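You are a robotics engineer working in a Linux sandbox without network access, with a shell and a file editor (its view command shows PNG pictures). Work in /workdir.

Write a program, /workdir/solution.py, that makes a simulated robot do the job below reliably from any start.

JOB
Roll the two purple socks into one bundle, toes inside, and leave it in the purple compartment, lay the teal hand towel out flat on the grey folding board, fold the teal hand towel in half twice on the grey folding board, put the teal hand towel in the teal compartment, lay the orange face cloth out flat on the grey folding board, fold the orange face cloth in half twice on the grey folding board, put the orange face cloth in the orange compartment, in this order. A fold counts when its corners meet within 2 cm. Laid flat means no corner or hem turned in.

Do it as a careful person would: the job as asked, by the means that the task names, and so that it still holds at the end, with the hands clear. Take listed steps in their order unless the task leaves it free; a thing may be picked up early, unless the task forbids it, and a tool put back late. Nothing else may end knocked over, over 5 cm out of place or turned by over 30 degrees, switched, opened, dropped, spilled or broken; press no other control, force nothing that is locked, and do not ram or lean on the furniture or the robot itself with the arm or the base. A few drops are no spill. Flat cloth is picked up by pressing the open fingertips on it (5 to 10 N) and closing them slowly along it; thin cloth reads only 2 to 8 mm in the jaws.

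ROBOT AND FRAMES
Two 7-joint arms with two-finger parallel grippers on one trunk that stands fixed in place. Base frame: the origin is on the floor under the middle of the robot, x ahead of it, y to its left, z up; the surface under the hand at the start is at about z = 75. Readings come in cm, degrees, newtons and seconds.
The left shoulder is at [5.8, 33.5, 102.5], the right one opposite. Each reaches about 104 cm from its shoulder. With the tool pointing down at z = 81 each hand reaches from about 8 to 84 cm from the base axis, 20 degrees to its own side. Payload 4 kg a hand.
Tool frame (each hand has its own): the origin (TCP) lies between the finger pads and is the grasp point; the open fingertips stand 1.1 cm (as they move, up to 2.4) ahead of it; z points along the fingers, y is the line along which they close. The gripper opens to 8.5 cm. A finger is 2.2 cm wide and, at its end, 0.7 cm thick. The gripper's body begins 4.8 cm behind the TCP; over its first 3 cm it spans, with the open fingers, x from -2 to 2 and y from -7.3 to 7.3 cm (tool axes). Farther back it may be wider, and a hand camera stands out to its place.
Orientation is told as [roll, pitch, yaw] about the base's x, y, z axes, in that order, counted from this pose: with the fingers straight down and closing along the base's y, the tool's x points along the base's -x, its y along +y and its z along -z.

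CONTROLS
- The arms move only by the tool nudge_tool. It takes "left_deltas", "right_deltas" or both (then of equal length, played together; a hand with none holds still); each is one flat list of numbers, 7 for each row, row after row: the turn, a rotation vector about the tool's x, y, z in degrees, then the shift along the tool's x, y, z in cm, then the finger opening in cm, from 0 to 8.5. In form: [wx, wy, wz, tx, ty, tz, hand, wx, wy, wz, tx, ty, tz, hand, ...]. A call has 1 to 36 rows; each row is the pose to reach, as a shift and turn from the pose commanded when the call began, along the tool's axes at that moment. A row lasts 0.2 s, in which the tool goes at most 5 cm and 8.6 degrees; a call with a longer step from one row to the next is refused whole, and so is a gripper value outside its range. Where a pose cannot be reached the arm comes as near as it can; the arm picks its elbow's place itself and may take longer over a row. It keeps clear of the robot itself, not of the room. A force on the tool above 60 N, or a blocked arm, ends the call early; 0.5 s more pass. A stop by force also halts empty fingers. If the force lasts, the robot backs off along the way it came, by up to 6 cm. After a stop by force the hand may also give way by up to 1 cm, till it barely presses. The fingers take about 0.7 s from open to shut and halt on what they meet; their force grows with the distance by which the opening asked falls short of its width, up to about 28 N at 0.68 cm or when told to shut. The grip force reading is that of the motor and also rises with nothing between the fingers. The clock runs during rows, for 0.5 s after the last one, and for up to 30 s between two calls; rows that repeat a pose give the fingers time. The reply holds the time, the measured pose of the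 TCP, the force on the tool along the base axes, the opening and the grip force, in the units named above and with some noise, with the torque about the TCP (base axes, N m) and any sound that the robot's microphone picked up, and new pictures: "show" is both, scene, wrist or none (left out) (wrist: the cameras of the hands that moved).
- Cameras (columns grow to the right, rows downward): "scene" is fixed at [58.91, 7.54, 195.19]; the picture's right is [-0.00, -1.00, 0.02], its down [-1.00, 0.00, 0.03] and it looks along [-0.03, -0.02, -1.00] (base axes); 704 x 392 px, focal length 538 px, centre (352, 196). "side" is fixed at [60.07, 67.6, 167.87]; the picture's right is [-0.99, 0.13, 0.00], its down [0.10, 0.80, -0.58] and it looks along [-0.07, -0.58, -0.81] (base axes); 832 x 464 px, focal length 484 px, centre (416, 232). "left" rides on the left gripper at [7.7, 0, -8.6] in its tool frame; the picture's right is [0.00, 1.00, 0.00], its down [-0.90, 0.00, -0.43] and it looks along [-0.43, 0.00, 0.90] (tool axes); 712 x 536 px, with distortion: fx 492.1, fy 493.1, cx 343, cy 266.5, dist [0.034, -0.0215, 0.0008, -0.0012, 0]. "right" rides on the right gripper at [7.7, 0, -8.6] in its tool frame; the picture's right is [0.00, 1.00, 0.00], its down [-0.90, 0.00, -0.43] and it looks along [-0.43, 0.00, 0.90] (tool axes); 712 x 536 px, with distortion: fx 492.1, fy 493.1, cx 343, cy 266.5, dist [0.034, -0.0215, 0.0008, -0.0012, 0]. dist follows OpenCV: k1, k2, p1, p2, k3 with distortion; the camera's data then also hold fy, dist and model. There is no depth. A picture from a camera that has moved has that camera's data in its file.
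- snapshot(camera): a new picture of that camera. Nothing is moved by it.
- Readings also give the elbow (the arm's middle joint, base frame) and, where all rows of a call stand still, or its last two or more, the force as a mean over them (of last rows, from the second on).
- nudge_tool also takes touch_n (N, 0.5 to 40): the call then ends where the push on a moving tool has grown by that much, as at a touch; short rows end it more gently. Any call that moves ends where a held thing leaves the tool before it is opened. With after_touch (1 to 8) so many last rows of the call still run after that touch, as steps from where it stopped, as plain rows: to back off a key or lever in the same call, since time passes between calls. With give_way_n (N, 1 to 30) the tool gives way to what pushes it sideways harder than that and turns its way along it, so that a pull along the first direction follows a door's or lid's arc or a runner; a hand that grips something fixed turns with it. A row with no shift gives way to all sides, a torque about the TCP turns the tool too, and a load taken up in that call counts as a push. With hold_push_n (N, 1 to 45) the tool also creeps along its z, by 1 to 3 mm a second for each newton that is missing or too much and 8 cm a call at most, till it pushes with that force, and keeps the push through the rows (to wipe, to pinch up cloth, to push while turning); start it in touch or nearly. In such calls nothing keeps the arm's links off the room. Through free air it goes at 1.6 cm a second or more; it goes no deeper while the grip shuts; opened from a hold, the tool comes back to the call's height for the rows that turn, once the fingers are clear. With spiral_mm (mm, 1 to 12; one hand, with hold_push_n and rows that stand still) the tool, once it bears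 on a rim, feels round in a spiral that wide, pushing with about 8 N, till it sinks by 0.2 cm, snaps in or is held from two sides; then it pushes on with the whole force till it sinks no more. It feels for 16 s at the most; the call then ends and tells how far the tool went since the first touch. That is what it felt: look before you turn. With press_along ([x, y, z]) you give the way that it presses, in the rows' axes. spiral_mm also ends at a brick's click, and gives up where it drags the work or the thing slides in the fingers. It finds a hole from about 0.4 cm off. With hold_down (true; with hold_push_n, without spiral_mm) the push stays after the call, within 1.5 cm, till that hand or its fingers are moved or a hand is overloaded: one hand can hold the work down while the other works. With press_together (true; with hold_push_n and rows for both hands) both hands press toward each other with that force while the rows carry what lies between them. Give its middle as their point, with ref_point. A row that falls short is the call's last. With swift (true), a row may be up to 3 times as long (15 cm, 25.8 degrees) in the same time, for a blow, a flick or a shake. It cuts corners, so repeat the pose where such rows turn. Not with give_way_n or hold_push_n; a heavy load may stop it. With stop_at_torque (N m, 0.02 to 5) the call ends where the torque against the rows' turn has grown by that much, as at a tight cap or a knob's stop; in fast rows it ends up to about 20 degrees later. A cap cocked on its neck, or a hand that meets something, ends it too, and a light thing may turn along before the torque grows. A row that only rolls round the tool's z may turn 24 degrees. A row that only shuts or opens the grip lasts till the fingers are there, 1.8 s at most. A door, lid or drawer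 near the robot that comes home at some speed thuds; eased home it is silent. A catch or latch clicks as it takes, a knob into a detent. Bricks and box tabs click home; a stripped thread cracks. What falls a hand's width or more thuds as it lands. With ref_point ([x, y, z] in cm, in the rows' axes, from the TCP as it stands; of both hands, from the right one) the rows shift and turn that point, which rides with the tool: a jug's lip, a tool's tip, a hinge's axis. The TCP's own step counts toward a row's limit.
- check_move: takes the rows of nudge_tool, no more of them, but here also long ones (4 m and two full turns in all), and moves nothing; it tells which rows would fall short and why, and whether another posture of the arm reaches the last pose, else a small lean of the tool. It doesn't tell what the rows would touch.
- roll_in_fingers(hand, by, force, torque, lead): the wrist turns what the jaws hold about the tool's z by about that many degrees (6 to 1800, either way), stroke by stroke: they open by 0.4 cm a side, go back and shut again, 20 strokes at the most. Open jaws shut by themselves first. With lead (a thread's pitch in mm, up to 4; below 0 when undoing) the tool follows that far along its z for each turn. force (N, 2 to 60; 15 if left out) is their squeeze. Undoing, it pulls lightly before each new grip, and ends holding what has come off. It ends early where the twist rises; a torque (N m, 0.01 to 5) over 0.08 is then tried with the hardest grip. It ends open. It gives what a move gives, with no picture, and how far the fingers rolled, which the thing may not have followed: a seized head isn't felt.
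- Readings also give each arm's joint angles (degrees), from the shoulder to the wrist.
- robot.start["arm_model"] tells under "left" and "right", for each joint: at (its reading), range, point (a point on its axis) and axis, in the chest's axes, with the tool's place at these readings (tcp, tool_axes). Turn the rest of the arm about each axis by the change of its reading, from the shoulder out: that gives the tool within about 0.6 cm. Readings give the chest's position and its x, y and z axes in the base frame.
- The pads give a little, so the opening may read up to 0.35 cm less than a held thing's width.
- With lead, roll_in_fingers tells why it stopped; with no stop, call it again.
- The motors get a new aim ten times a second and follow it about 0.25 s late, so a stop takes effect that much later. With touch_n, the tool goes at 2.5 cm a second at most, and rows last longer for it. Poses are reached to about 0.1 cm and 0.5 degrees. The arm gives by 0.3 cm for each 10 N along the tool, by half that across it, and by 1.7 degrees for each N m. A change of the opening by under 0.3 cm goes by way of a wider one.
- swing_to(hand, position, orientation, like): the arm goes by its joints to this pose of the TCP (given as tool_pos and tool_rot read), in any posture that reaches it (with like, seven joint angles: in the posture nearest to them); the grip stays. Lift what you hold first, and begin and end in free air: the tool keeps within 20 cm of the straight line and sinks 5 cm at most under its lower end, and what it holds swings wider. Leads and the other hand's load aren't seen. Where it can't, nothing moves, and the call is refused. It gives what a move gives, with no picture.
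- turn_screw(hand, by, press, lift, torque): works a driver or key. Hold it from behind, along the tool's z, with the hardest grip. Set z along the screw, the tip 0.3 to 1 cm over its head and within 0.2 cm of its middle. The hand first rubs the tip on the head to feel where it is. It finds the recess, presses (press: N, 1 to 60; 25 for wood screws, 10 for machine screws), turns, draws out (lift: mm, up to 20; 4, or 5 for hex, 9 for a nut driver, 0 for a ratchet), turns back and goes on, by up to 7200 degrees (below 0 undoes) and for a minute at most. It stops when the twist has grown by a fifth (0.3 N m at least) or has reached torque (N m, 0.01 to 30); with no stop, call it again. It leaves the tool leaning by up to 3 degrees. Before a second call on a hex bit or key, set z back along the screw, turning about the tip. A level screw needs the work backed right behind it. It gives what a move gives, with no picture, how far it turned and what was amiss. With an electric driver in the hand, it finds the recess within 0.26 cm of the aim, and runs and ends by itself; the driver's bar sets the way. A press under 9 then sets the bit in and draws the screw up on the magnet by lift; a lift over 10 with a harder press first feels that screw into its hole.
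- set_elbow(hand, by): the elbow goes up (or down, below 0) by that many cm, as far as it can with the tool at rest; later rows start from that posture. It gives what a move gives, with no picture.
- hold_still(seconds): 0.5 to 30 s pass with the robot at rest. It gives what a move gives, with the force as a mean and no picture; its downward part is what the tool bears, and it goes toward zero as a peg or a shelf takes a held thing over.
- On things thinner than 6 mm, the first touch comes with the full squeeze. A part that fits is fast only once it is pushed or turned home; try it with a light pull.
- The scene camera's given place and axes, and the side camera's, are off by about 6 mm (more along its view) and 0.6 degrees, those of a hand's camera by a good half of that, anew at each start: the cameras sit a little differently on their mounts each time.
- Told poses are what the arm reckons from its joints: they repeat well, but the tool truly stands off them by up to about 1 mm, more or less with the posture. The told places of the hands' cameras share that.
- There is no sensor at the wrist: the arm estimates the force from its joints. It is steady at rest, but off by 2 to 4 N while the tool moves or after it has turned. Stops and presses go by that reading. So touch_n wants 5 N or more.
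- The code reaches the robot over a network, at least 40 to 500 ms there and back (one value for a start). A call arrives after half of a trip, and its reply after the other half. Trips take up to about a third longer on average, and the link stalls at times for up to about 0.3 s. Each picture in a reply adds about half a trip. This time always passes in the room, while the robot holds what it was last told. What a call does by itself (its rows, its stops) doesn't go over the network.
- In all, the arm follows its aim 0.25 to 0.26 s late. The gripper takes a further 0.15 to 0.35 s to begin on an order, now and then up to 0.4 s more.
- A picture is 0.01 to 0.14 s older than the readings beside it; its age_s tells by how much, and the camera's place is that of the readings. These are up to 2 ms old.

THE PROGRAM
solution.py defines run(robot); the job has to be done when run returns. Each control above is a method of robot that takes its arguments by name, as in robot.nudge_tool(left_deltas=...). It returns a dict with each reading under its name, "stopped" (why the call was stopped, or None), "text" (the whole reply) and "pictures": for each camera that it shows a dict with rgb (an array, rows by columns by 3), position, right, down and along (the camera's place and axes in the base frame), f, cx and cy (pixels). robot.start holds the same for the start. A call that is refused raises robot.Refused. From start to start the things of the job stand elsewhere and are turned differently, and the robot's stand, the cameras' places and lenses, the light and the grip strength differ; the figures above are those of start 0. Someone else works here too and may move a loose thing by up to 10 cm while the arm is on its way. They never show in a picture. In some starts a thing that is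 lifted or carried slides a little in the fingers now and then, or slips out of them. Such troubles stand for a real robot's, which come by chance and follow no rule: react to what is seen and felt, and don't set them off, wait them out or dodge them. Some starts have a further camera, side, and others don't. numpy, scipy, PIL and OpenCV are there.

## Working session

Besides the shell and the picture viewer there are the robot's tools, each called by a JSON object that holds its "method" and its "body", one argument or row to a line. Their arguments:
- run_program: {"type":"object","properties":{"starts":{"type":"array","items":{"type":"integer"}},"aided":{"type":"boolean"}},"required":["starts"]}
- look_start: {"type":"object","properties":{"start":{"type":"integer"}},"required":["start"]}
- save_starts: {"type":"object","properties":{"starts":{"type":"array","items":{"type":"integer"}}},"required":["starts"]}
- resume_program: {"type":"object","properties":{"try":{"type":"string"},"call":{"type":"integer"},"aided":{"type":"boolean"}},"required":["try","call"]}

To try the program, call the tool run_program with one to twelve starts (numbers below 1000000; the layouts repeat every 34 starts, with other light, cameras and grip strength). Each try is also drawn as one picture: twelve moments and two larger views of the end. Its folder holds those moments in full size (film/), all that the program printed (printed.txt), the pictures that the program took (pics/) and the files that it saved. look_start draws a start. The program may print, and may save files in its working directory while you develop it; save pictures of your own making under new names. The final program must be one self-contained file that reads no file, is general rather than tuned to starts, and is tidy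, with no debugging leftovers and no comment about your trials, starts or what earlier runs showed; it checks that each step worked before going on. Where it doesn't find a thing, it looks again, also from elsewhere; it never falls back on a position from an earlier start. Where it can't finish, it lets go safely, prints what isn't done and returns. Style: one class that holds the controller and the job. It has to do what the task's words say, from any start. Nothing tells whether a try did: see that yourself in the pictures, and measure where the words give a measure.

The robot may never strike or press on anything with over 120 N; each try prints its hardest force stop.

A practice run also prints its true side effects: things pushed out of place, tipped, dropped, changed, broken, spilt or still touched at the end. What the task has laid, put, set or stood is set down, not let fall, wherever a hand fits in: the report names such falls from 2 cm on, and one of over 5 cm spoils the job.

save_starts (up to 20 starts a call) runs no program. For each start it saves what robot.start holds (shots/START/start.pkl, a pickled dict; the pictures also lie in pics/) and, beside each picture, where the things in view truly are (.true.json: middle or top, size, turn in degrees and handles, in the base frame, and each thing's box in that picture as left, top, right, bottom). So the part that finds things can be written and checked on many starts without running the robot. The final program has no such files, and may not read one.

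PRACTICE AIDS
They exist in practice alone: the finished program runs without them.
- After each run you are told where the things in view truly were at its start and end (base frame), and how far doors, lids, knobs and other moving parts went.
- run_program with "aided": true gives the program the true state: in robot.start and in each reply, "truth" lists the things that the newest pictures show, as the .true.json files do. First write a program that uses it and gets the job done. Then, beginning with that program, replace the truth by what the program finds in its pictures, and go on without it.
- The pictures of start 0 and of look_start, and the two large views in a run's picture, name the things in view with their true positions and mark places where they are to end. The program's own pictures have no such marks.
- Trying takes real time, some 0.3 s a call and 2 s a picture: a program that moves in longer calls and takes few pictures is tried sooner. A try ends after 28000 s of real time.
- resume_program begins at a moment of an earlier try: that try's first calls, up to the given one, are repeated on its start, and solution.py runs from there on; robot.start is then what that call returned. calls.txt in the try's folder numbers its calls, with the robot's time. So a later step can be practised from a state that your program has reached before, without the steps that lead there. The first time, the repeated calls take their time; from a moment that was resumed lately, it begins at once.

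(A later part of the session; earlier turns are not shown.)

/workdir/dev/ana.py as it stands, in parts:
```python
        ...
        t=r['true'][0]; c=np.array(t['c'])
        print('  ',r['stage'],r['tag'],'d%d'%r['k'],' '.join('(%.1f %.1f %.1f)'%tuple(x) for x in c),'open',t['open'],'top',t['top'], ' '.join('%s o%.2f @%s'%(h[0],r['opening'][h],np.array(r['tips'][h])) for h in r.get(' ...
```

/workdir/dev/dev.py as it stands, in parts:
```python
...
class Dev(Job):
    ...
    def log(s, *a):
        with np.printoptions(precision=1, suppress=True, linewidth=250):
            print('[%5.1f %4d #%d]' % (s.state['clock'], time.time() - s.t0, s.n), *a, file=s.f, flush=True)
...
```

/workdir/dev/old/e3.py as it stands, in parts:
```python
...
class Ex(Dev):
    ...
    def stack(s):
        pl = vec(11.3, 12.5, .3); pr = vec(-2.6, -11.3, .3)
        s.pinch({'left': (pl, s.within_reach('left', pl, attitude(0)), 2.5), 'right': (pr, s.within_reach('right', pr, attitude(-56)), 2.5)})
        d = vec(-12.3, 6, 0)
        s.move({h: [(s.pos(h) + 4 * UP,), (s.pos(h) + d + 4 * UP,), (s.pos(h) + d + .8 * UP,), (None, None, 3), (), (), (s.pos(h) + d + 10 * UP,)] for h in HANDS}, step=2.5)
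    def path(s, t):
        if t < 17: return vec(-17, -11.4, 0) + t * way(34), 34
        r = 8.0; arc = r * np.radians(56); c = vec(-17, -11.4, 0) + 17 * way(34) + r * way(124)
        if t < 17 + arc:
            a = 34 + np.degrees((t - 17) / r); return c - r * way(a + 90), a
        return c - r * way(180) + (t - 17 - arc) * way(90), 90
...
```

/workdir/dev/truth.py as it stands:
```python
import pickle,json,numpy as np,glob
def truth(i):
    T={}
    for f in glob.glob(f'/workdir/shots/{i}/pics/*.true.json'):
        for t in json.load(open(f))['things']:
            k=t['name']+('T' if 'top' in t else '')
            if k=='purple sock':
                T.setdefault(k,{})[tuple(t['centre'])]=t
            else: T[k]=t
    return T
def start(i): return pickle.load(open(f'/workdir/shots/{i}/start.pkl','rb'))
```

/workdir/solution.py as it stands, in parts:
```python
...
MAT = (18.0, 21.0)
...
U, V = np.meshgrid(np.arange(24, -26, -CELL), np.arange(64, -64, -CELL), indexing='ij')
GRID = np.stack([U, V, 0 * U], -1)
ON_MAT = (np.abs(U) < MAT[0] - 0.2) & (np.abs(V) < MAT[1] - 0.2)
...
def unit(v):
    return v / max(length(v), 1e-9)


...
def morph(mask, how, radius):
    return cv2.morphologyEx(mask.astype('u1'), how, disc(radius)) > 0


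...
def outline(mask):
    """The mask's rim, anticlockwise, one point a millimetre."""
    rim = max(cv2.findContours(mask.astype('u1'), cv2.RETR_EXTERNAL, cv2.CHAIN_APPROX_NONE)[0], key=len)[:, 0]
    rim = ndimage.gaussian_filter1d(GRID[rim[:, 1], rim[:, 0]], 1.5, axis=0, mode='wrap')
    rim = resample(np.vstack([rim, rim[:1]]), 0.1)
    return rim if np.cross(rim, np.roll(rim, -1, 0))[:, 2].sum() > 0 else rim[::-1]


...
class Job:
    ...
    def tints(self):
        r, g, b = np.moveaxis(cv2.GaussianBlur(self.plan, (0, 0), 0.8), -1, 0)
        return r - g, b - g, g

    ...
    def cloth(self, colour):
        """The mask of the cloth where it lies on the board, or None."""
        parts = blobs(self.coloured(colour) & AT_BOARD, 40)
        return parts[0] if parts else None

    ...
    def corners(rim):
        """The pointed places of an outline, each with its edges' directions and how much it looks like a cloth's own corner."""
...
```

View /workdir/pics/m.jpg

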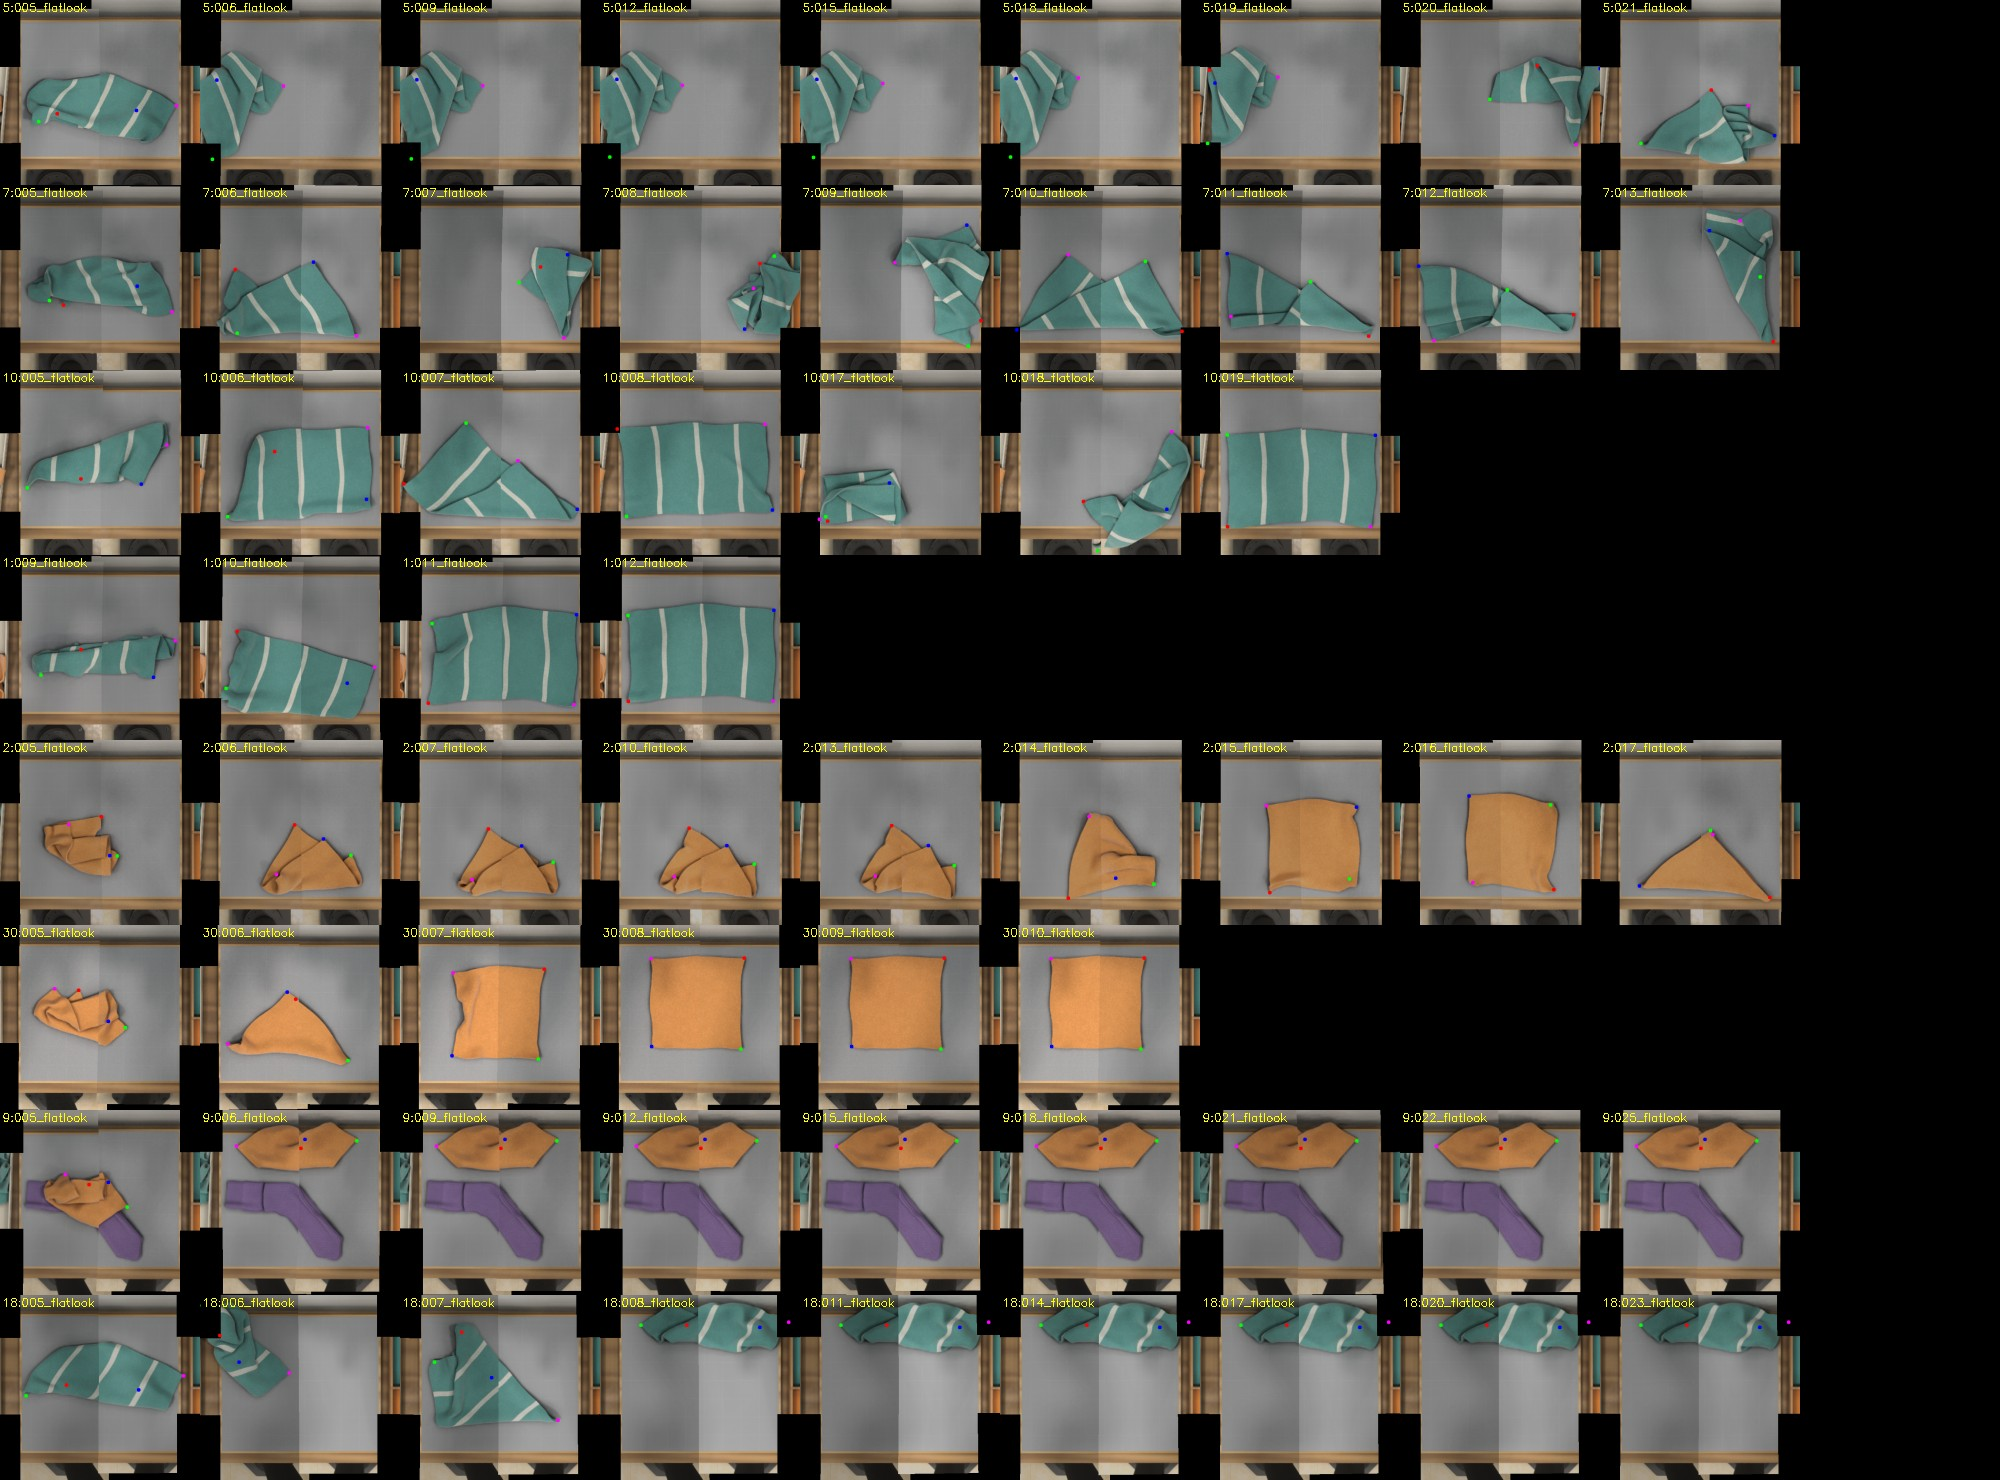

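```bash
cd /workdir; cat > dev/pinches.py <<'E'
import sys,re
for d in sys.argv[1:]:
    L=open(d+'/log.txt').read().split('\n'); print('==',d)
    for i,l in enumerate(L):
        if 'hold_push_n,show' in l:
            g=re.findall(r' ([lr]) \[([^\]]*)\] F \[([^\]]*)\] o([\d.]+)',l); s=l[:17]+' '.join('%s(%s) o%s'%(a,' '.join(b.split()),o) for a,b,c,o in g)
            pre=[x for x in L[max(0,i-8):i] if ' pair ' in x]
            for m in L[i+1:i+14]:
                if 'swift' in m: break
                if 'left the tool' in m: s+='  LOST '+re.search(r'row \d+ \(\w',m).group(0)
                elif 'NOTE span' in m: s+='  span '+m.split()[-1][:4]
                elif 'FAILED' in m: s+='  FAILED'
                elif ' . nudge' in m: s+=' |'+'/'.join(re.findall(r' o([\d.]+)',m))
            print(s, pre[-1][22:] if pre else '')
E
python3 dev/pinches.py runs/007_start{5,7,10,2} | cut -c1-230
```

```text
== runs/007_start5
[ 54.1  145 #20] l(1.1 8. 2.7) o0.55 r(4.2 -12. 2.6) o0.23 |4.99/5.05 
[ 77.5  255 #26] l(0.6 28.6 2.) o0.81 |0.67 |0.67 |4.03 
[110.5  383 #33] l(-7. 16.5 2.9) o0.84 r(-5.1 -17.5 2.8) o0.55 |0.72/0.00  LOST row 3 (r |0.72/0.00 |0.72/0.00  span 40 |0.72/0.00 |3.51/3.48 [-9.5 18.4] 0.50 [ -4.6 -20.3] 0.34 False
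[141.1  499 #42] l(-12.3 22.5 2.9) o0.61 r(0.2 7.6 2.8) o0.00  FAILED |3.04/2.96 [0.8 4.7] 0.82 [-14.6  24.5] 0.86 False
[156.8  545 #47] l(-12.3 22.5 2.8) o1.13 r(0.3 7.7 3.) o0.41  LOST row 10 (l |0.41/0.00  FAILED |2.96/2.96 [-14.4  24.4] 0.82 [0.8 4.8] 0.56 False
[158.7  555 #48] l(-12.2 22.6 2.9) o0.41 r(0.4 7.7 2.8) o0.00  FAILED |2.96/2.96 [-14.4  24.4] 0.82 [0.8 4.8] 0.56 False
[184.7  641 #53] l(-14.4 20.3 2.8) o0.64 r(0.5 7.9 2.8) o0.00  FAILED |2.96/3.04 [-17.4  21.3] 0.84 [0.9 4.9] 0.57 True
[205.8  711 #58] l(-12.5 22.3 2.8) o0.67 r(0.9 7.7 2.8) o0.00  FAILED |2.99/2.99 [-14.5  24.5] 0.86 [1.4 4.8] 0.73 False
[227.1  786 #63] l(-12.4 22.1 2.8) o0.35 r(2.1 9. 2.9) o0.55 |0.35/0.00  LOST row 3 (r |0.35/0.00 |0.35/0.00  span 40 |0.35/0.00 |3.57/3.48 [-14.5  24.4] 0.72 [2.9 6.1] 0.80 False
[261.4  920 #72] l(-12.6 22.1 3.) o0.64 r(1.9 8.9 3.) o0.61 |0.00/0.23  LOST row 3 (l |0.00/0.23 |0.00/0.23  span 40 |0.00/0.23 |3.48/3.51 [-14.3  24.4] 0.82 [3.1 6.2] 0.81 False
[294.1 1033 #81] l(-1. -0.1 2.9) o0.81 r(3.6 -23. 3.5) o0.72 |0.49/0.61 |0.49/0.61  span 26.1 |0.49/0.61 |3.48/3.48 [  6.1 -24.2] 0.23 [-2.7  2.6] 0.77 False
[319.2 1136 #89] l(-14.5 12.6 2.6) o1.25 r(-6.9 -10.7 3.1) o0.29 |1.13/0.29 |1.13/0.29  span 38.7 |1.13/0.29 |3.51/3.48 [-15.2  15.6] 0.08 [ -4.8 -12.7] 0.64 False
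== runs/007_start7
[ 51.5  129 #17] l(1.2 7.9 2.7) o0.60 r(4.1 -11.9 2.6) o0.24 |5.07/5.04 
[ 75.3  238 #23] l(-0.7 30.8 2.) o0.75 |0.72 |0.72 |4.05 
[104.3  353 #30] l(-5. 9.3 3.3) o0.75 r(-8.5 -16.9 3.) o0.39 |0.72/0.39 |0.72/0.39  span 28.5 |0.72/0.36 |3.51/3.48 [-8.5  9.4] 0.40 [-10.1 -19.5] 0.35 False
[133.6  468 #38] l(-1.9 16.6 2.9) o0.69 r(-14.8 -12.5 2.7) o0.72 |0.45/0.63 |0.00/0.63  LOST row 8 (l  span 35.3 |0.00/0.63 |3.48/3.51 [ 0.9 17.5] 0.51 [-16.8 -14.7] 0.60 False
[163.7  596 #46] l(-2.2 -8.6 2.8) o0.51 r(1.8 -22. 3.7) o1.35 |0.00/1.08  LOST row 3 (l |0.00/1.05 |0.00/1.05  span 40 |0.00/0.99 |3.51/3.51 [-2.4 -5.7] 0.76 [  3.2 -24.4] 0.11 False
[205.9  765 #55] l(-12.1 -11.1 3.3) o0.72 r(3.1 -21.6 2.8) o0.81 |0.63/0.45 |0.63/0.45  span 24.6 |0.63/0.45 |0.81/0.39 |3.48/3.51 [-15.1 -11.6] 0.00 [  5.9 -20.6] 0.23 False
[252.6  924 #69] l(9.7 -17.6 2.8) o0.45 r(-11.6 -18.9 3.1) o0.39 |0.45/0.36 |0.45/0.36  span 40 |0.45/0.36 |3.51/3.48 [-12.5 -21.8] 0.86 [ 12.9 -18.3] 0.68 False
[288.3 1053 #77] l(1.9 8.6 3.) o0.60 r(-14.6 -19.4 3.) o0.81 |0.57/0.72 |0.57/0.72  span 33.3 |0.60/0.69 |3.48/3.51 [-16.7 -21.5] 0.35 [4.9 8.7] 0.48 False
[317.8 1171 #85] l(-11.9 16.8 3.) o0.84 r(-14. -17. 2.8) o0.75 |0.60/0.72 |0.60/0.69  span 33.4 |0.60/0.69 |3.57/3.48 [-14.4  18.5] 0.57 [-16.5 -18.6] 0.30 True
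[341.0 1256 #93] l(-12.4 8.6 2.9) o2.76 r(-13.1 -17.4 2.9) o2.88  LOST row 6 (r |0.84/0.75 |0.84/0.72 |0.84/0.72  span 24.5 |0.84/0.72 |0.84/0.63 |3.57/3.57 [-15.5   9.6] 0.99 [-11.2 -19.8] 0.67 False
[349.9 1291 #94] l(-12.5 8.4 2.9) o0.84 r(-13.2 -17.6 2.9) o0.75 |0.84/0.72 |0.84/0.72  span 24.5 |0.84/0.72 |0.84/0.63 |3.57/3.57 [-15.5   9.6] 0.99 [-11.2 -19.8] 0.67 False
[390.7 1476 #105]l(14.6 -3.7 3.1) o0.63 r(-16.1 -17.4 2.6) o0.75 |0.45/0.69 |0.45/0.69  span 39.2 |0.45/0.69 |3.51/3.48  [17.2 -2.1] 0.66 [-18.3 -19.6] 0.17 False
== runs/007_start10
[ 68.1  190 #17] l(1.1 8. 2.7) o0.47 r(4.1 -12. 2.7) o0.43 |4.99/4.99 
[ 92.0  288 #23] l(-0.4 29. 1.9) o0.65 |0.47 |0.47 |4.09 
[114.8  374 #30] l(-4.3 18.2 2.9) o0.96 r(-3.5 -10.4 2.9) o0.40 |0.71/0.31 |0.71/0.31  span 33.1 |0.78/0.00 |3.47/3.47 [-7.5 19.5] 0.00 [ -6.8 -11.2] 0.55 False
[142.6  491 #38] l(5.3 8.1 2.8) o0.65 r(-11.3 -16.8 2.9) o0.65 |0.56/0.43 |0.56/0.43  span 34.0 |0.56/0.47 |3.47/3.47 [ 6.8 10.6] 0.98 [-13.3 -18.9] 0.63 False
[164.2  566 #46] l(7. 9.3 2.7) o0.31 r(-14.4 -18.5 3.) o0.37 |0.28/0.37 |0.28/0.37  span 36.4 |0.28/0.40 |3.47/3.47 [-13.9 -20.8] 0.45 [9.6 9.3] 0.30 True
[186.9  638 #54] l(7. 20.3 2.8) o0.40 r(7.6 -16.4 2.7) o0.40 |0.40/0.40 |3.47/3.47 
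[204.5  690 #61] l(-9. -17.1 3.) o0.43 |0.43 |4.43 
[229.8  794 #68] l(-15.1 19.4 3.1) o0.65 r(-5.6 3.5 3.8) o0.81 |0.53/0.68 |0.53/0.68  span 19.2 |0.53/0.68 |0.47/0.68 |3.53/3.47 [-17.   21.5] 0.64 [-3.1  2.2] 0.49 False
[266.6  928 #79] l(-13.1 1.3 2.9) o0.68 r(4. -19.8 2.9) o0.59 |0.53/0.43 |0.53/0.43  span 33.5 |0.53/0.40 |3.53/3.53 [  6.9 -19.4] 0.49 [-11.8   4.3] 0.64 False
[288.8  998 #87] l(4.6 18.6 2.8) o0.40 r(4.3 -19.1 3.2) o0.31 |0.37/0.31 |3.47/3.53 
[305.9 1046 #94] l(-12.6 -16.9 3.) o0.68 |0.71 |4.53 
[330.0 1132 #101]r(-11.2 1.1 3.7) o0.87 |0.84 |0.84 |4.03 
== runs/007_start2
[ 65.1  160 #17] l(1.3 7.9 2.6) o0.23 r(4.1 -12. 2.6) o0.23 |5.04/4.97 
[ 83.6  233 #23] l(-6.3 30.8 2.1) o0.57 |0.57 |4.03 
[109.1  348 #29] l(-1.3 12.8 3.2) o0.73 r(-9.8 -1. 3.2) o0.83 |0.68/0.44 |0.68/0.44  span 21.2 |0.68/0.47 |3.48/3.48 [ 0.3 15. ] 0.25 [-12.5  -2.4] 0.02 False
[132.4  452 #37] l(-14.7 7.7 3.1) o1.04 r(-12.8 -13.9 2.9) o0.83 |0.75/0.83 |0.75/0.83  span 22.5 |0.75/0.81 |3.56/3.51 [-15.5  10.4] 0.17 [-15.2 -16.1] 0.14 True
[159.9  575 #45] l(-3.2 2.7 3.) o0.60 r(-12.1 -13. 3.) o0.00  FAILED |2.99/2.99 [ -9.2 -14.5] 0.72 [-0.3  3.1] 0.68 False
[179.7  639 #50] l(-2.6 1.8 2.9) o0.75 r(-12.4 -12.9 3.) o0.00  FAILED |3.04/2.99 [0.  2.8] 0.87 [ -9.7 -14.7] 0.90 False
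[200.4  716 #55] l(-1.9 1.4 2.9) o0.75 r(-12.9 -12.8 3.1) o0.60 |0.44/0.23 |0.44/0.23  span 19.2 |0.44/0.29 |3.56/3.48 [0.7 2.2] 0.83 [-10.1 -14.8] 0.95 False
[228.8  838 #63] l(-15.8 6.5 2.9) o0.68 r(-12.5 -12.7 3.) o0.83 |0.57/0.81 |0.57/0.65  span 18.5 |0.60/0.65 |3.48/3.56 [-18.4   8.2] 0.74 [-15.3 -14.3] 0.87 True
[259.5  918 #74] l(5.1 6.8 2.8) o0.44 r(-15.6 6. 2.8) o0.44 |0.39/0.39 |0.39/0.39  span 19.7 |0.44/0.44 |3.56/3.51 [6.3 8.9] 0.62 [-16.8   8.1] 0.36 True
[288.2 1017 #82] l(7.1 5.8 2.8) o0.65 r(-15.1 -11.7 2.6) o0.65 |0.39/0.60 |0.39/0.60  span 31.9 |0.39/0.47 |3.48/3.48 [8.9 8.2] 0.49 [-16.5 -14.5] 0.25 False
[316.8 1133 #90] l(-14.7 13.4 2.7) o0.83 r(-3.5 -2.6 3.1) o0.65 |0.83/0.60 |0.83/0.60  span 18.5 |0.83/0.60 |3.51/3.48 [-0.6 -2.8] 0.78 [-15.4  16.2] 0.02 True
```

```bash
cd /workdir; ls runs/006_start0 | head -30; head -c 600 runs/006_start0/data.jsonl; ls runs/00[45]_start*/ | grep -c look; cat dev/fake.py dev/t_fake.py
```

```text
calls.txt
d01_look0_left.jpg
d02_grip0_left.jpg
d03_put0_left.jpg
d04_look1_left.jpg
d05_grip1_left.jpg
d06_put1_left.jpg
d07_look2_left.jpg
d08_grip2_left.jpg
d09_put2_left.jpg
d10_look3_left.jpg
d11_grip3_left.jpg
d12_put3_left.jpg
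d13_look4_left.jpg
d14_grip4_left.jpg
d15_put4_left.jpg
d16_look5_left.jpg
d17_grip5_left.jpg
d18_put5_left.jpg
d19_look6_left.jpg
d20_grip6_left.jpg
d21_put6_left.jpg
d22_look7_left.jpg
film
film.png
log.txt
pics
printed.txt
solution.py
18
"""kinematic stand-in for the robot, to catch coding errors before a real try"""
import sys,os; sys.path.insert(0,'/workdir/dev')
from truth import *
import cv2
from scipy.spatial.transform import Rotation as Rot
R0=np.diag([-1.,1,-1])
class Refused(Exception): pass
G=np.array([128,135,143.])
def col(a,b,l=0): return tuple(float(x) for x in np.clip((G+4)*np.exp([a+l,l,b+l])-4,0,255))
TEAL,ORANGE,PURPLE=col(-.42,-.05,-.08),col(.41,-.55,-.06),col(.21,.34,-.5)
def rect(u,v,a,b): return [(u-a/2,v-b/2),(u+a/2,v-b/2),(u+a/2,v+b/2),(u-a/2,v+b/2)]
BASE=[(col(.21,-.37),rect(0,0,38,44)),(col(0,0),rect(0,0,36,42)),(col(-.57,-.06,-.2),rect(7.6,-40.3,16.6,30.8)),(col(.52,-.78),rect(-9.6,-33.1,16.6,16.3)),(col(.3,.45,-.6),rect(-9.6,-48.8,16.6,13.9))]
SOCK=np.array([(-17,-11.4),(-12,-13),(5,-1.6),(5,21),(-3.3,21),(-3.3,2.8),(-16.6,-6.2)])
class Fake:
    Refused=Refused
    def __init__(s,i):
        s.start=start(i); T=truth(i); s.start['truth']=[t for k,v in T.items() for t in (v.values() if k=='purple sock' else [v])]
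        s.st={k:v for k,v in s.start.items() if k!='pictures'}; s.b=T['grey folding boardT']; s.polys=[]; s.hook=None; s.lean=[]
    def pic(s,h):
        if h not in('left','right'): return s.start['pictures'][h]
        R=Rot.from_euler('xyz',s.st[h+'_tool_rot'],degrees=True).as_matrix()@R0; c=dict(s.start['pictures'][h]); c['dist']=np.zeros(5)
        c['position']=np.array(s.st[h+'_tool_pos'])+R@[7.7,0,-8.6]; c['right']=R@[0,1,0]; c['down']=R@[-.9026,0,-.4305]; c['along']=R@[-.4305,0,.9026]
        T=np.full((800,1600,3),col(.28,-.38,-.4),'u1'); a=np.radians(s.b['yaw']+90); A=np.array([[np.cos(a),np.sin(a)],[-np.sin(a),np.cos(a)]])
        for k,P in BASE+s.polys: cv2.fillPoly(T,[np.round((np.array(P)[:,::-1]+(80,40))*10).astype('i4')],k)
        x,y=np.meshgrid((np.arange(712)-c['cx'])/c['f'],(np.arange(536)-c['cy'])/c['fy']); d=x[...,None]*c['right']+y[...,None]*c['down']+c['along']
        p=c['position']+[.2,-.2,0]; t=(76.2-p[2])/np.minimum(d[...,2],-1e-3); P=((p+t[...,None]*d)[...,:2]-s.b['top'][:2])@A.T
        c['rgb']=cv2.remap(T,((P[...,1]+80)*10).astype('f4'),((P[...,0]+40)*10).astype('f4'),1); return c
    def joints(s,h):
        R=Rot.from_euler('xyz',s.st[h+'_tool_rot'],degrees=True).as_matrix()@R0; g=1 if h=='left' else -1
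        y=(np.degrees(np.arctan2(R[1,1],R[0,1]))-90)*g; s.st[h+'_joint angles']=[0,30,-20,80,0,70,150-((y+30)%360-30)]
    def swing_to(s,hand,position,orientation,like):
        s.st[hand+'_tool_pos']=position; s.st[hand+'_tool_rot']=orientation; s.joints(hand); return dict(s.st,text='',pictures={})
    def nudge_tool(s,show=None,**a):
        hs=[h for h in('left','right') if h+'_deltas' in a]; stop=None
        assert len({len(a[h+'_deltas']) for h in hs})==1
        for h in hs:
            D=np.array(a[h+'_deltas']).reshape(-1,7); assert len(D)<=36 and np.isfinite(D).all()
            m=3 if a.get('swift') else 1; E=np.vstack([np.zeros(7),D]); Q=Rot.from_rotvec(E[:,:3],degrees=True)
            assert np.linalg.norm(np.diff(E[:,3:6],axis=0),axis=1).max()<=5*m and np.degrees((Q[:-1].inv()*Q[1:]).magnitude()).max()<=8.6*m
            if 'touch_n' in a: D=D[:max(1,len(D)*4//10)]; Q=Q[:len(D)+1]; stop='stopped in row %d'%len(D)
            R=Rot.from_euler('xyz',s.st[h+'_tool_rot'],degrees=True).as_matrix()@R0
            s.st[h+'_tool_pos']=(np.array(s.st[h+'_tool_pos'])+R@D[-1,3:6]).tolist(); s.st[h+'_tool_rot']=Rot.from_matrix(R@Q[-1].as_matrix()@R0).as_euler('xyz',degrees=True).tolist(); s.st[h+'_opening']=max(D[-1,6],.4); s.joints(h)
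        s.st['clock']+=len(D)*.2+.8
        return dict(s.st,text='',stopped=stop,pictures={h:s.pic(h) for h in (hs if show else [])})
    def snapshot(s,camera): return dict(s.st,text='',pictures={camera:s.pic(camera)})
import sys,os; sys.path.insert(0,'/workdir/dev'); sys.path.insert(0,'/workdir')
os.makedirs('/tmp/t',exist_ok=True); os.chdir('/tmp/t')
from fake import *; import solution as S
r=Fake(int(sys.argv[1])); r.polys=[(PURPLE,SOCK),(PURPLE,SOCK+(12.8,-6)),(TEAL,rect(8,35,16,16)),(ORANGE,rect(-8,35,16,16))]
s=S.Dev(r); s.P=S.draw(np.random.default_rng(0)); s.survey(); s.find_sorter()
def after(name,polys):
    f=getattr(s,name); polys=list(polys)
    def g(*a,**k):
        x=f(*a,**k)
        if polys: r.polys=polys.pop(0)
        return x
    setattr(s,name,g)
T=r.polys[2:]
after('let_go',[[(PURPLE,SOCK)]+T]*3+[[(PURPLE,rect(-7,-6,8,8))]+T]+[T]+[[(TEAL,p)] for p in ([(-5,18),(-9,-10),(0,-19),(8,-12)],[(-15,-5),(-15,19),(10,19),(13,0),(2,-15)],rect(-3,0,25,40),rect(-9,0,12.5,40),rect(-9,10,12.5,20))])
s.stow_socks(*s.roll_socks(*s.stack_socks())); S.cycle(s,'teal',np.random.default_rng(0),1,0); s.clear()head: cannot open 'runs/006_start0/data.jsonl' for reading: No such file or directory
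```

```bash
cd /workdir; cat > dev/plans.py <<'E'
import sys,json,glob,cv2,numpy as np,types,importlib
sys.path.insert(0,'/workdir')
import solution as S
def load(d,r):
    im=cv2.imread(glob.glob(d+'/d%03d_*'%r['k'])[0])[:,:,::-1]
    j=S.Job.__new__(S.Job); j.plan=np.zeros(S.GRID.shape,'f4'); j.seen=np.zeros(S.U.shape,bool); c=r['col']
    j.seen[:,c:c+im.shape[1]]=im.max(-1)>0; j.plan[:,c:c+im.shape[1]]=np.log((im+.5)/128)*(im.max(-1)>0)[...,None]; j.steep=j.seen*1.0
    return j
def each(dirs,stages,tags=('look',)):
    for d in dirs:
        last=None
        for r in map(json.loads,open(d+'/data.jsonl')):
            if r['stage'] in stages and r['tag'] in tags and r['true']:
                c=np.array(r['true'][0]['c'])
                if last is not None and np.abs(c-last).max()<.4: continue
                last=c; yield d,r,load(d,r),c
E
cat > dev/t_corner.py <<'E'
from plans import *
from solution import *
import pickle
def feats(job,mask):
    rim=outline(mask); count=len(rim); light=job.tints()[2]
    ahead, behind = np.roll(rim, -18, 0) - rim, np.roll(rim, 18, 0) - rim
    angles = np.degrees(np.arctan2(np.cross(ahead, behind)[:, 2], (ahead * behind).sum(1))) % 360
    out=[]; base=np.median(light[mask])
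    def ang(a,b): return np.degrees(np.arccos(np.clip(unit(a)@unit(b),-1,1)))
    for i in np.flatnonzero((angles == ndimage.minimum_filter1d(angles, 31, mode='wrap')) & (angles < 140)):
        R=np.roll(rim,-i,0)-rim[i]; p=rim[i]
        wide=ang(R[32]-R[8],R[-32]-R[-8]); tipa=ang(R[5],R[-5]); mid=ang(R[16]-R[5],R[-16]-R[-5])
        bends=[np.abs(np.cross(R[s*np.arange(5,45)]-R[s*5],unit(R[s*45]-R[s*5]))[:,2]).max() for s in (1,-1)]
        D=np.linalg.norm(GRID-p,axis=-1); ins=(D<3)&morph(mask,cv2.MORPH_ERODE,.35); ring=(D<2)&morph(mask,cv2.MORPH_DILATE,1.0)&~morph(mask,cv2.MORPH_DILATE,.3)
        if ins.sum()<10: continue
        far=(D<6)&morph(mask,cv2.MORPH_DILATE,4.0)&~morph(mask,cv2.MORPH_DILATE,3)&ON_MAT
        sh=(np.median(light[far])-np.mean(light[ring&ON_MAT])) if (ring&ON_MAT).sum()>10 and far.sum()>10 else np.nan
        out.append((p,dict(wide=wide,tip=tipa,mid=mid,bmax=max(bends),bmin=min(bends),sd=light[ins].std(),lv=light[ins].mean()-base,sh=sh,off=float((np.abs(p[:2])>np.array(MAT)).any()))))
    return out
rows=[]
for d,r,job,c in each(sorted(glob.glob('/workdir/runs/%s_start*'%sys.argv[1])),('flat',)):
    m=job.cloth(r['what'])
    if m is None: continue
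    for p,f in feats(job,m): rows.append(dict(f,dist=np.linalg.norm(c[:,:2]-p[:2],axis=1).min(),open=r['true'][0]['open'],id=d[-7:]+':%d'%r['k']))
pickle.dump(rows,open('/tmp/corner_%s.pkl'%sys.argv[1],'wb')); print(len(rows))
E
cd dev; time python3 t_corner.py 007; cat > t_corner2.py <<'E'
import pickle,glob,numpy as np
from scipy import optimize
R=sum([pickle.load(open(f,'rb')) for f in glob.glob('/tmp/corner_*.pkl')],[]); R=[r for r in R if r['open']<.9]
y=np.array([r['dist']<1.6 for r in R]); print(len(y),y.mean())
def auc(s): return (s[y][:,None]>s[~y][None]).mean()
F={k:np.array([r[k] for r in R]) for k in R[0] if k not in('dist','open','id')}; F['sh']=np.where(np.isnan(F['sh']),np.nanmean(F['sh']),F['sh'])
F['dwide']=np.abs(F['wide']-86)/20; F['dmid']=np.abs(F['mid']-86)/20; F['tipx']=(F['tip']-100)/20; F['lsd']=np.log(F['sd']); F['lb']=np.log(F['bmax']+.05)
for k,v in F.items(): print('%6s auc %.2f  true %s  false %s'%(k,auc(v),np.percentile(v[y],[10,50,90]).round(2),np.percentile(v[~y],[10,50,90]).round(2)))
print('old',auc(np.exp(-((F['wide']-88)/22)**2)*np.exp(-(np.maximum(F['tip']-105,0)/25)**2)))
for ks in (['dwide','tipx'],['dmid','tipx'],['dwide','tipx','lsd'],['dwide','tipx','sh'],['dwide','tipx','lsd','sh'],['dwide','tipx','lsd','sh','lb'],['dwide','dmid','tipx','lsd','sh','lb','lv','off']):
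    X=np.stack([F[k] for k in ks]+[np.ones(len(y))],1); f=lambda w:np.logaddexp(0,-(2*y-1)*(X@w)).sum()+.05*(w[:-1]*X[:,:-1].std(0))@(w[:-1]*X[:,:-1].std(0))
    w=optimize.minimize(f,np.zeros(X.shape[1])).x; print(ks,w.round(2),'auc %.3f'%auc(X@w),'ll %.3f'%(f(w)/len(y)))
E
python3 t_corner2.py
```

```text
442
354 0.4689265536723164
  wide auc 0.21  true [ 46.76  84.39 112.17]  false [ 80.18 109.99 151.83]
   tip auc 0.26  true [ 96.59 121.22 138.87]  false [103.1  139.62 163.13]
   mid auc 0.25  true [ 49.25  88.03 105.26]  false [ 67.03 108.68 130.21]
  bmax auc 0.37  true [0.09 0.34 0.93]  false [0.17 0.52 1.14]
  bmin auc 0.44  true [0.04 0.1  0.38]  false [0.05 0.13 0.44]
    sd auc 0.25  true [0.02 0.04 0.18]  false [0.03 0.12 0.24]
    lv auc 0.52  true [-0.19 -0.03  0.09]  false [-0.21 -0.04  0.09]
    sh auc 0.38  true [0.07 0.17 0.27]  false [0.09 0.19 0.35]
   off auc 0.11  true [0. 0. 1.]  false [0. 0. 1.]
 dwide auc 0.30  true [0.12 0.54 2.26]  false [0.35 1.43 3.38]
  dmid auc 0.27  true [0.09 0.48 2.16]  false [0.29 1.36 2.38]
  tipx auc 0.26  true [-0.17  1.06  1.94]  false [0.15 1.98 3.16]
   lsd auc 0.25  true [-4.19 -3.24 -1.7 ]  false [-3.46 -2.12 -1.44]
    lb auc 0.37  true [-1.98 -0.95 -0.02]  false [-1.51 -0.56  0.18]
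old 0.7676557293001794
['dwide', 'tipx'] [-0.69 -0.65  1.63] auc 0.771 ll 0.577
['dmid', 'tipx'] [-0.9  -0.65  1.73] auc 0.777 ll 0.566
['dwide', 'tipx', 'lsd'] [-0.46 -0.59 -0.86 -1.02] auc 0.814 ll 0.526
['dwide', 'tipx', 'sh'] [-0.64 -0.64 -2.07  1.96] auc 0.775 ll 0.573
['dwide', 'tipx', 'lsd', 'sh'] [-0.46 -0.59 -0.85 -0.42 -0.92] auc 0.815 ll 0.526
['dwide', 'tipx', 'lsd', 'sh', 'lb'] [-0.43 -0.59 -0.81 -0.27 -0.2  -1.02] auc 0.817 ll 0.525
['dwide', 'dmid', 'tipx', 'lsd', 'sh', 'lb', 'lv', 'off'] [-0.   -0.61 -0.66 -1.04 -1.48 -0.19 -3.85 -0.89 -1.17] auc 0.844 ll 0.487
real	0m56.332s
user	0m54.602s
sys	0m1.502s
```

```bash
cd /workdir/dev; cat > t_corner3.py <<'E'
from plans import *
from solution import *
T,Fa=[],[]
for d,r,job,c in each(sorted(glob.glob('/workdir/runs/007_start*')),('flat',)):
    m=job.cloth(r['what'])
    if m is None or r['true'][0]['open']>.8: continue
    im=np.clip(np.exp(job.plan)*150,0,255).astype('u1')[:,:,::-1]; rim=outline(m)
    for k in job.corners(rim):
        if k['merit']<.25: continue
        p=k['place']; dist=np.linalg.norm(c[:,:2]-p[:2],axis=1).min(); x,y=(64-p[1])*10,(24-p[0])*10
        w=k['inward']; a=np.degrees(np.arctan2(-w[0],-w[1]))
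        M=cv2.getRotationMatrix2D((x,y),a-90,1.8); M[:,2]+=np.array([70-x,30-y]); o=cv2.warpAffine(im,M,(140,130),flags=cv2.INTER_CUBIC)
        cv2.putText(o,'%.1f %.1f'%(k['merit'],dist),(2,10),0,.35,(0,255,255),1); (T if dist<1.6 else Fa).append(o)
print(len(T),len(Fa)); T=T[::2][:42]; Fa=Fa[:42]
def grid(L):
    while len(L)%14: L.append(L[0]*0)
    return np.vstack([np.hstack(L[i:i+14]) for i in range(0,len(L),14)])
cv2.imwrite('/workdir/pics/m.jpg',np.vstack([grid(T),np.zeros((20,1960,3),'u1'),grid(Fa)]),[1,90])
E
python3 t_corner3.py
```

```text
90 29
```

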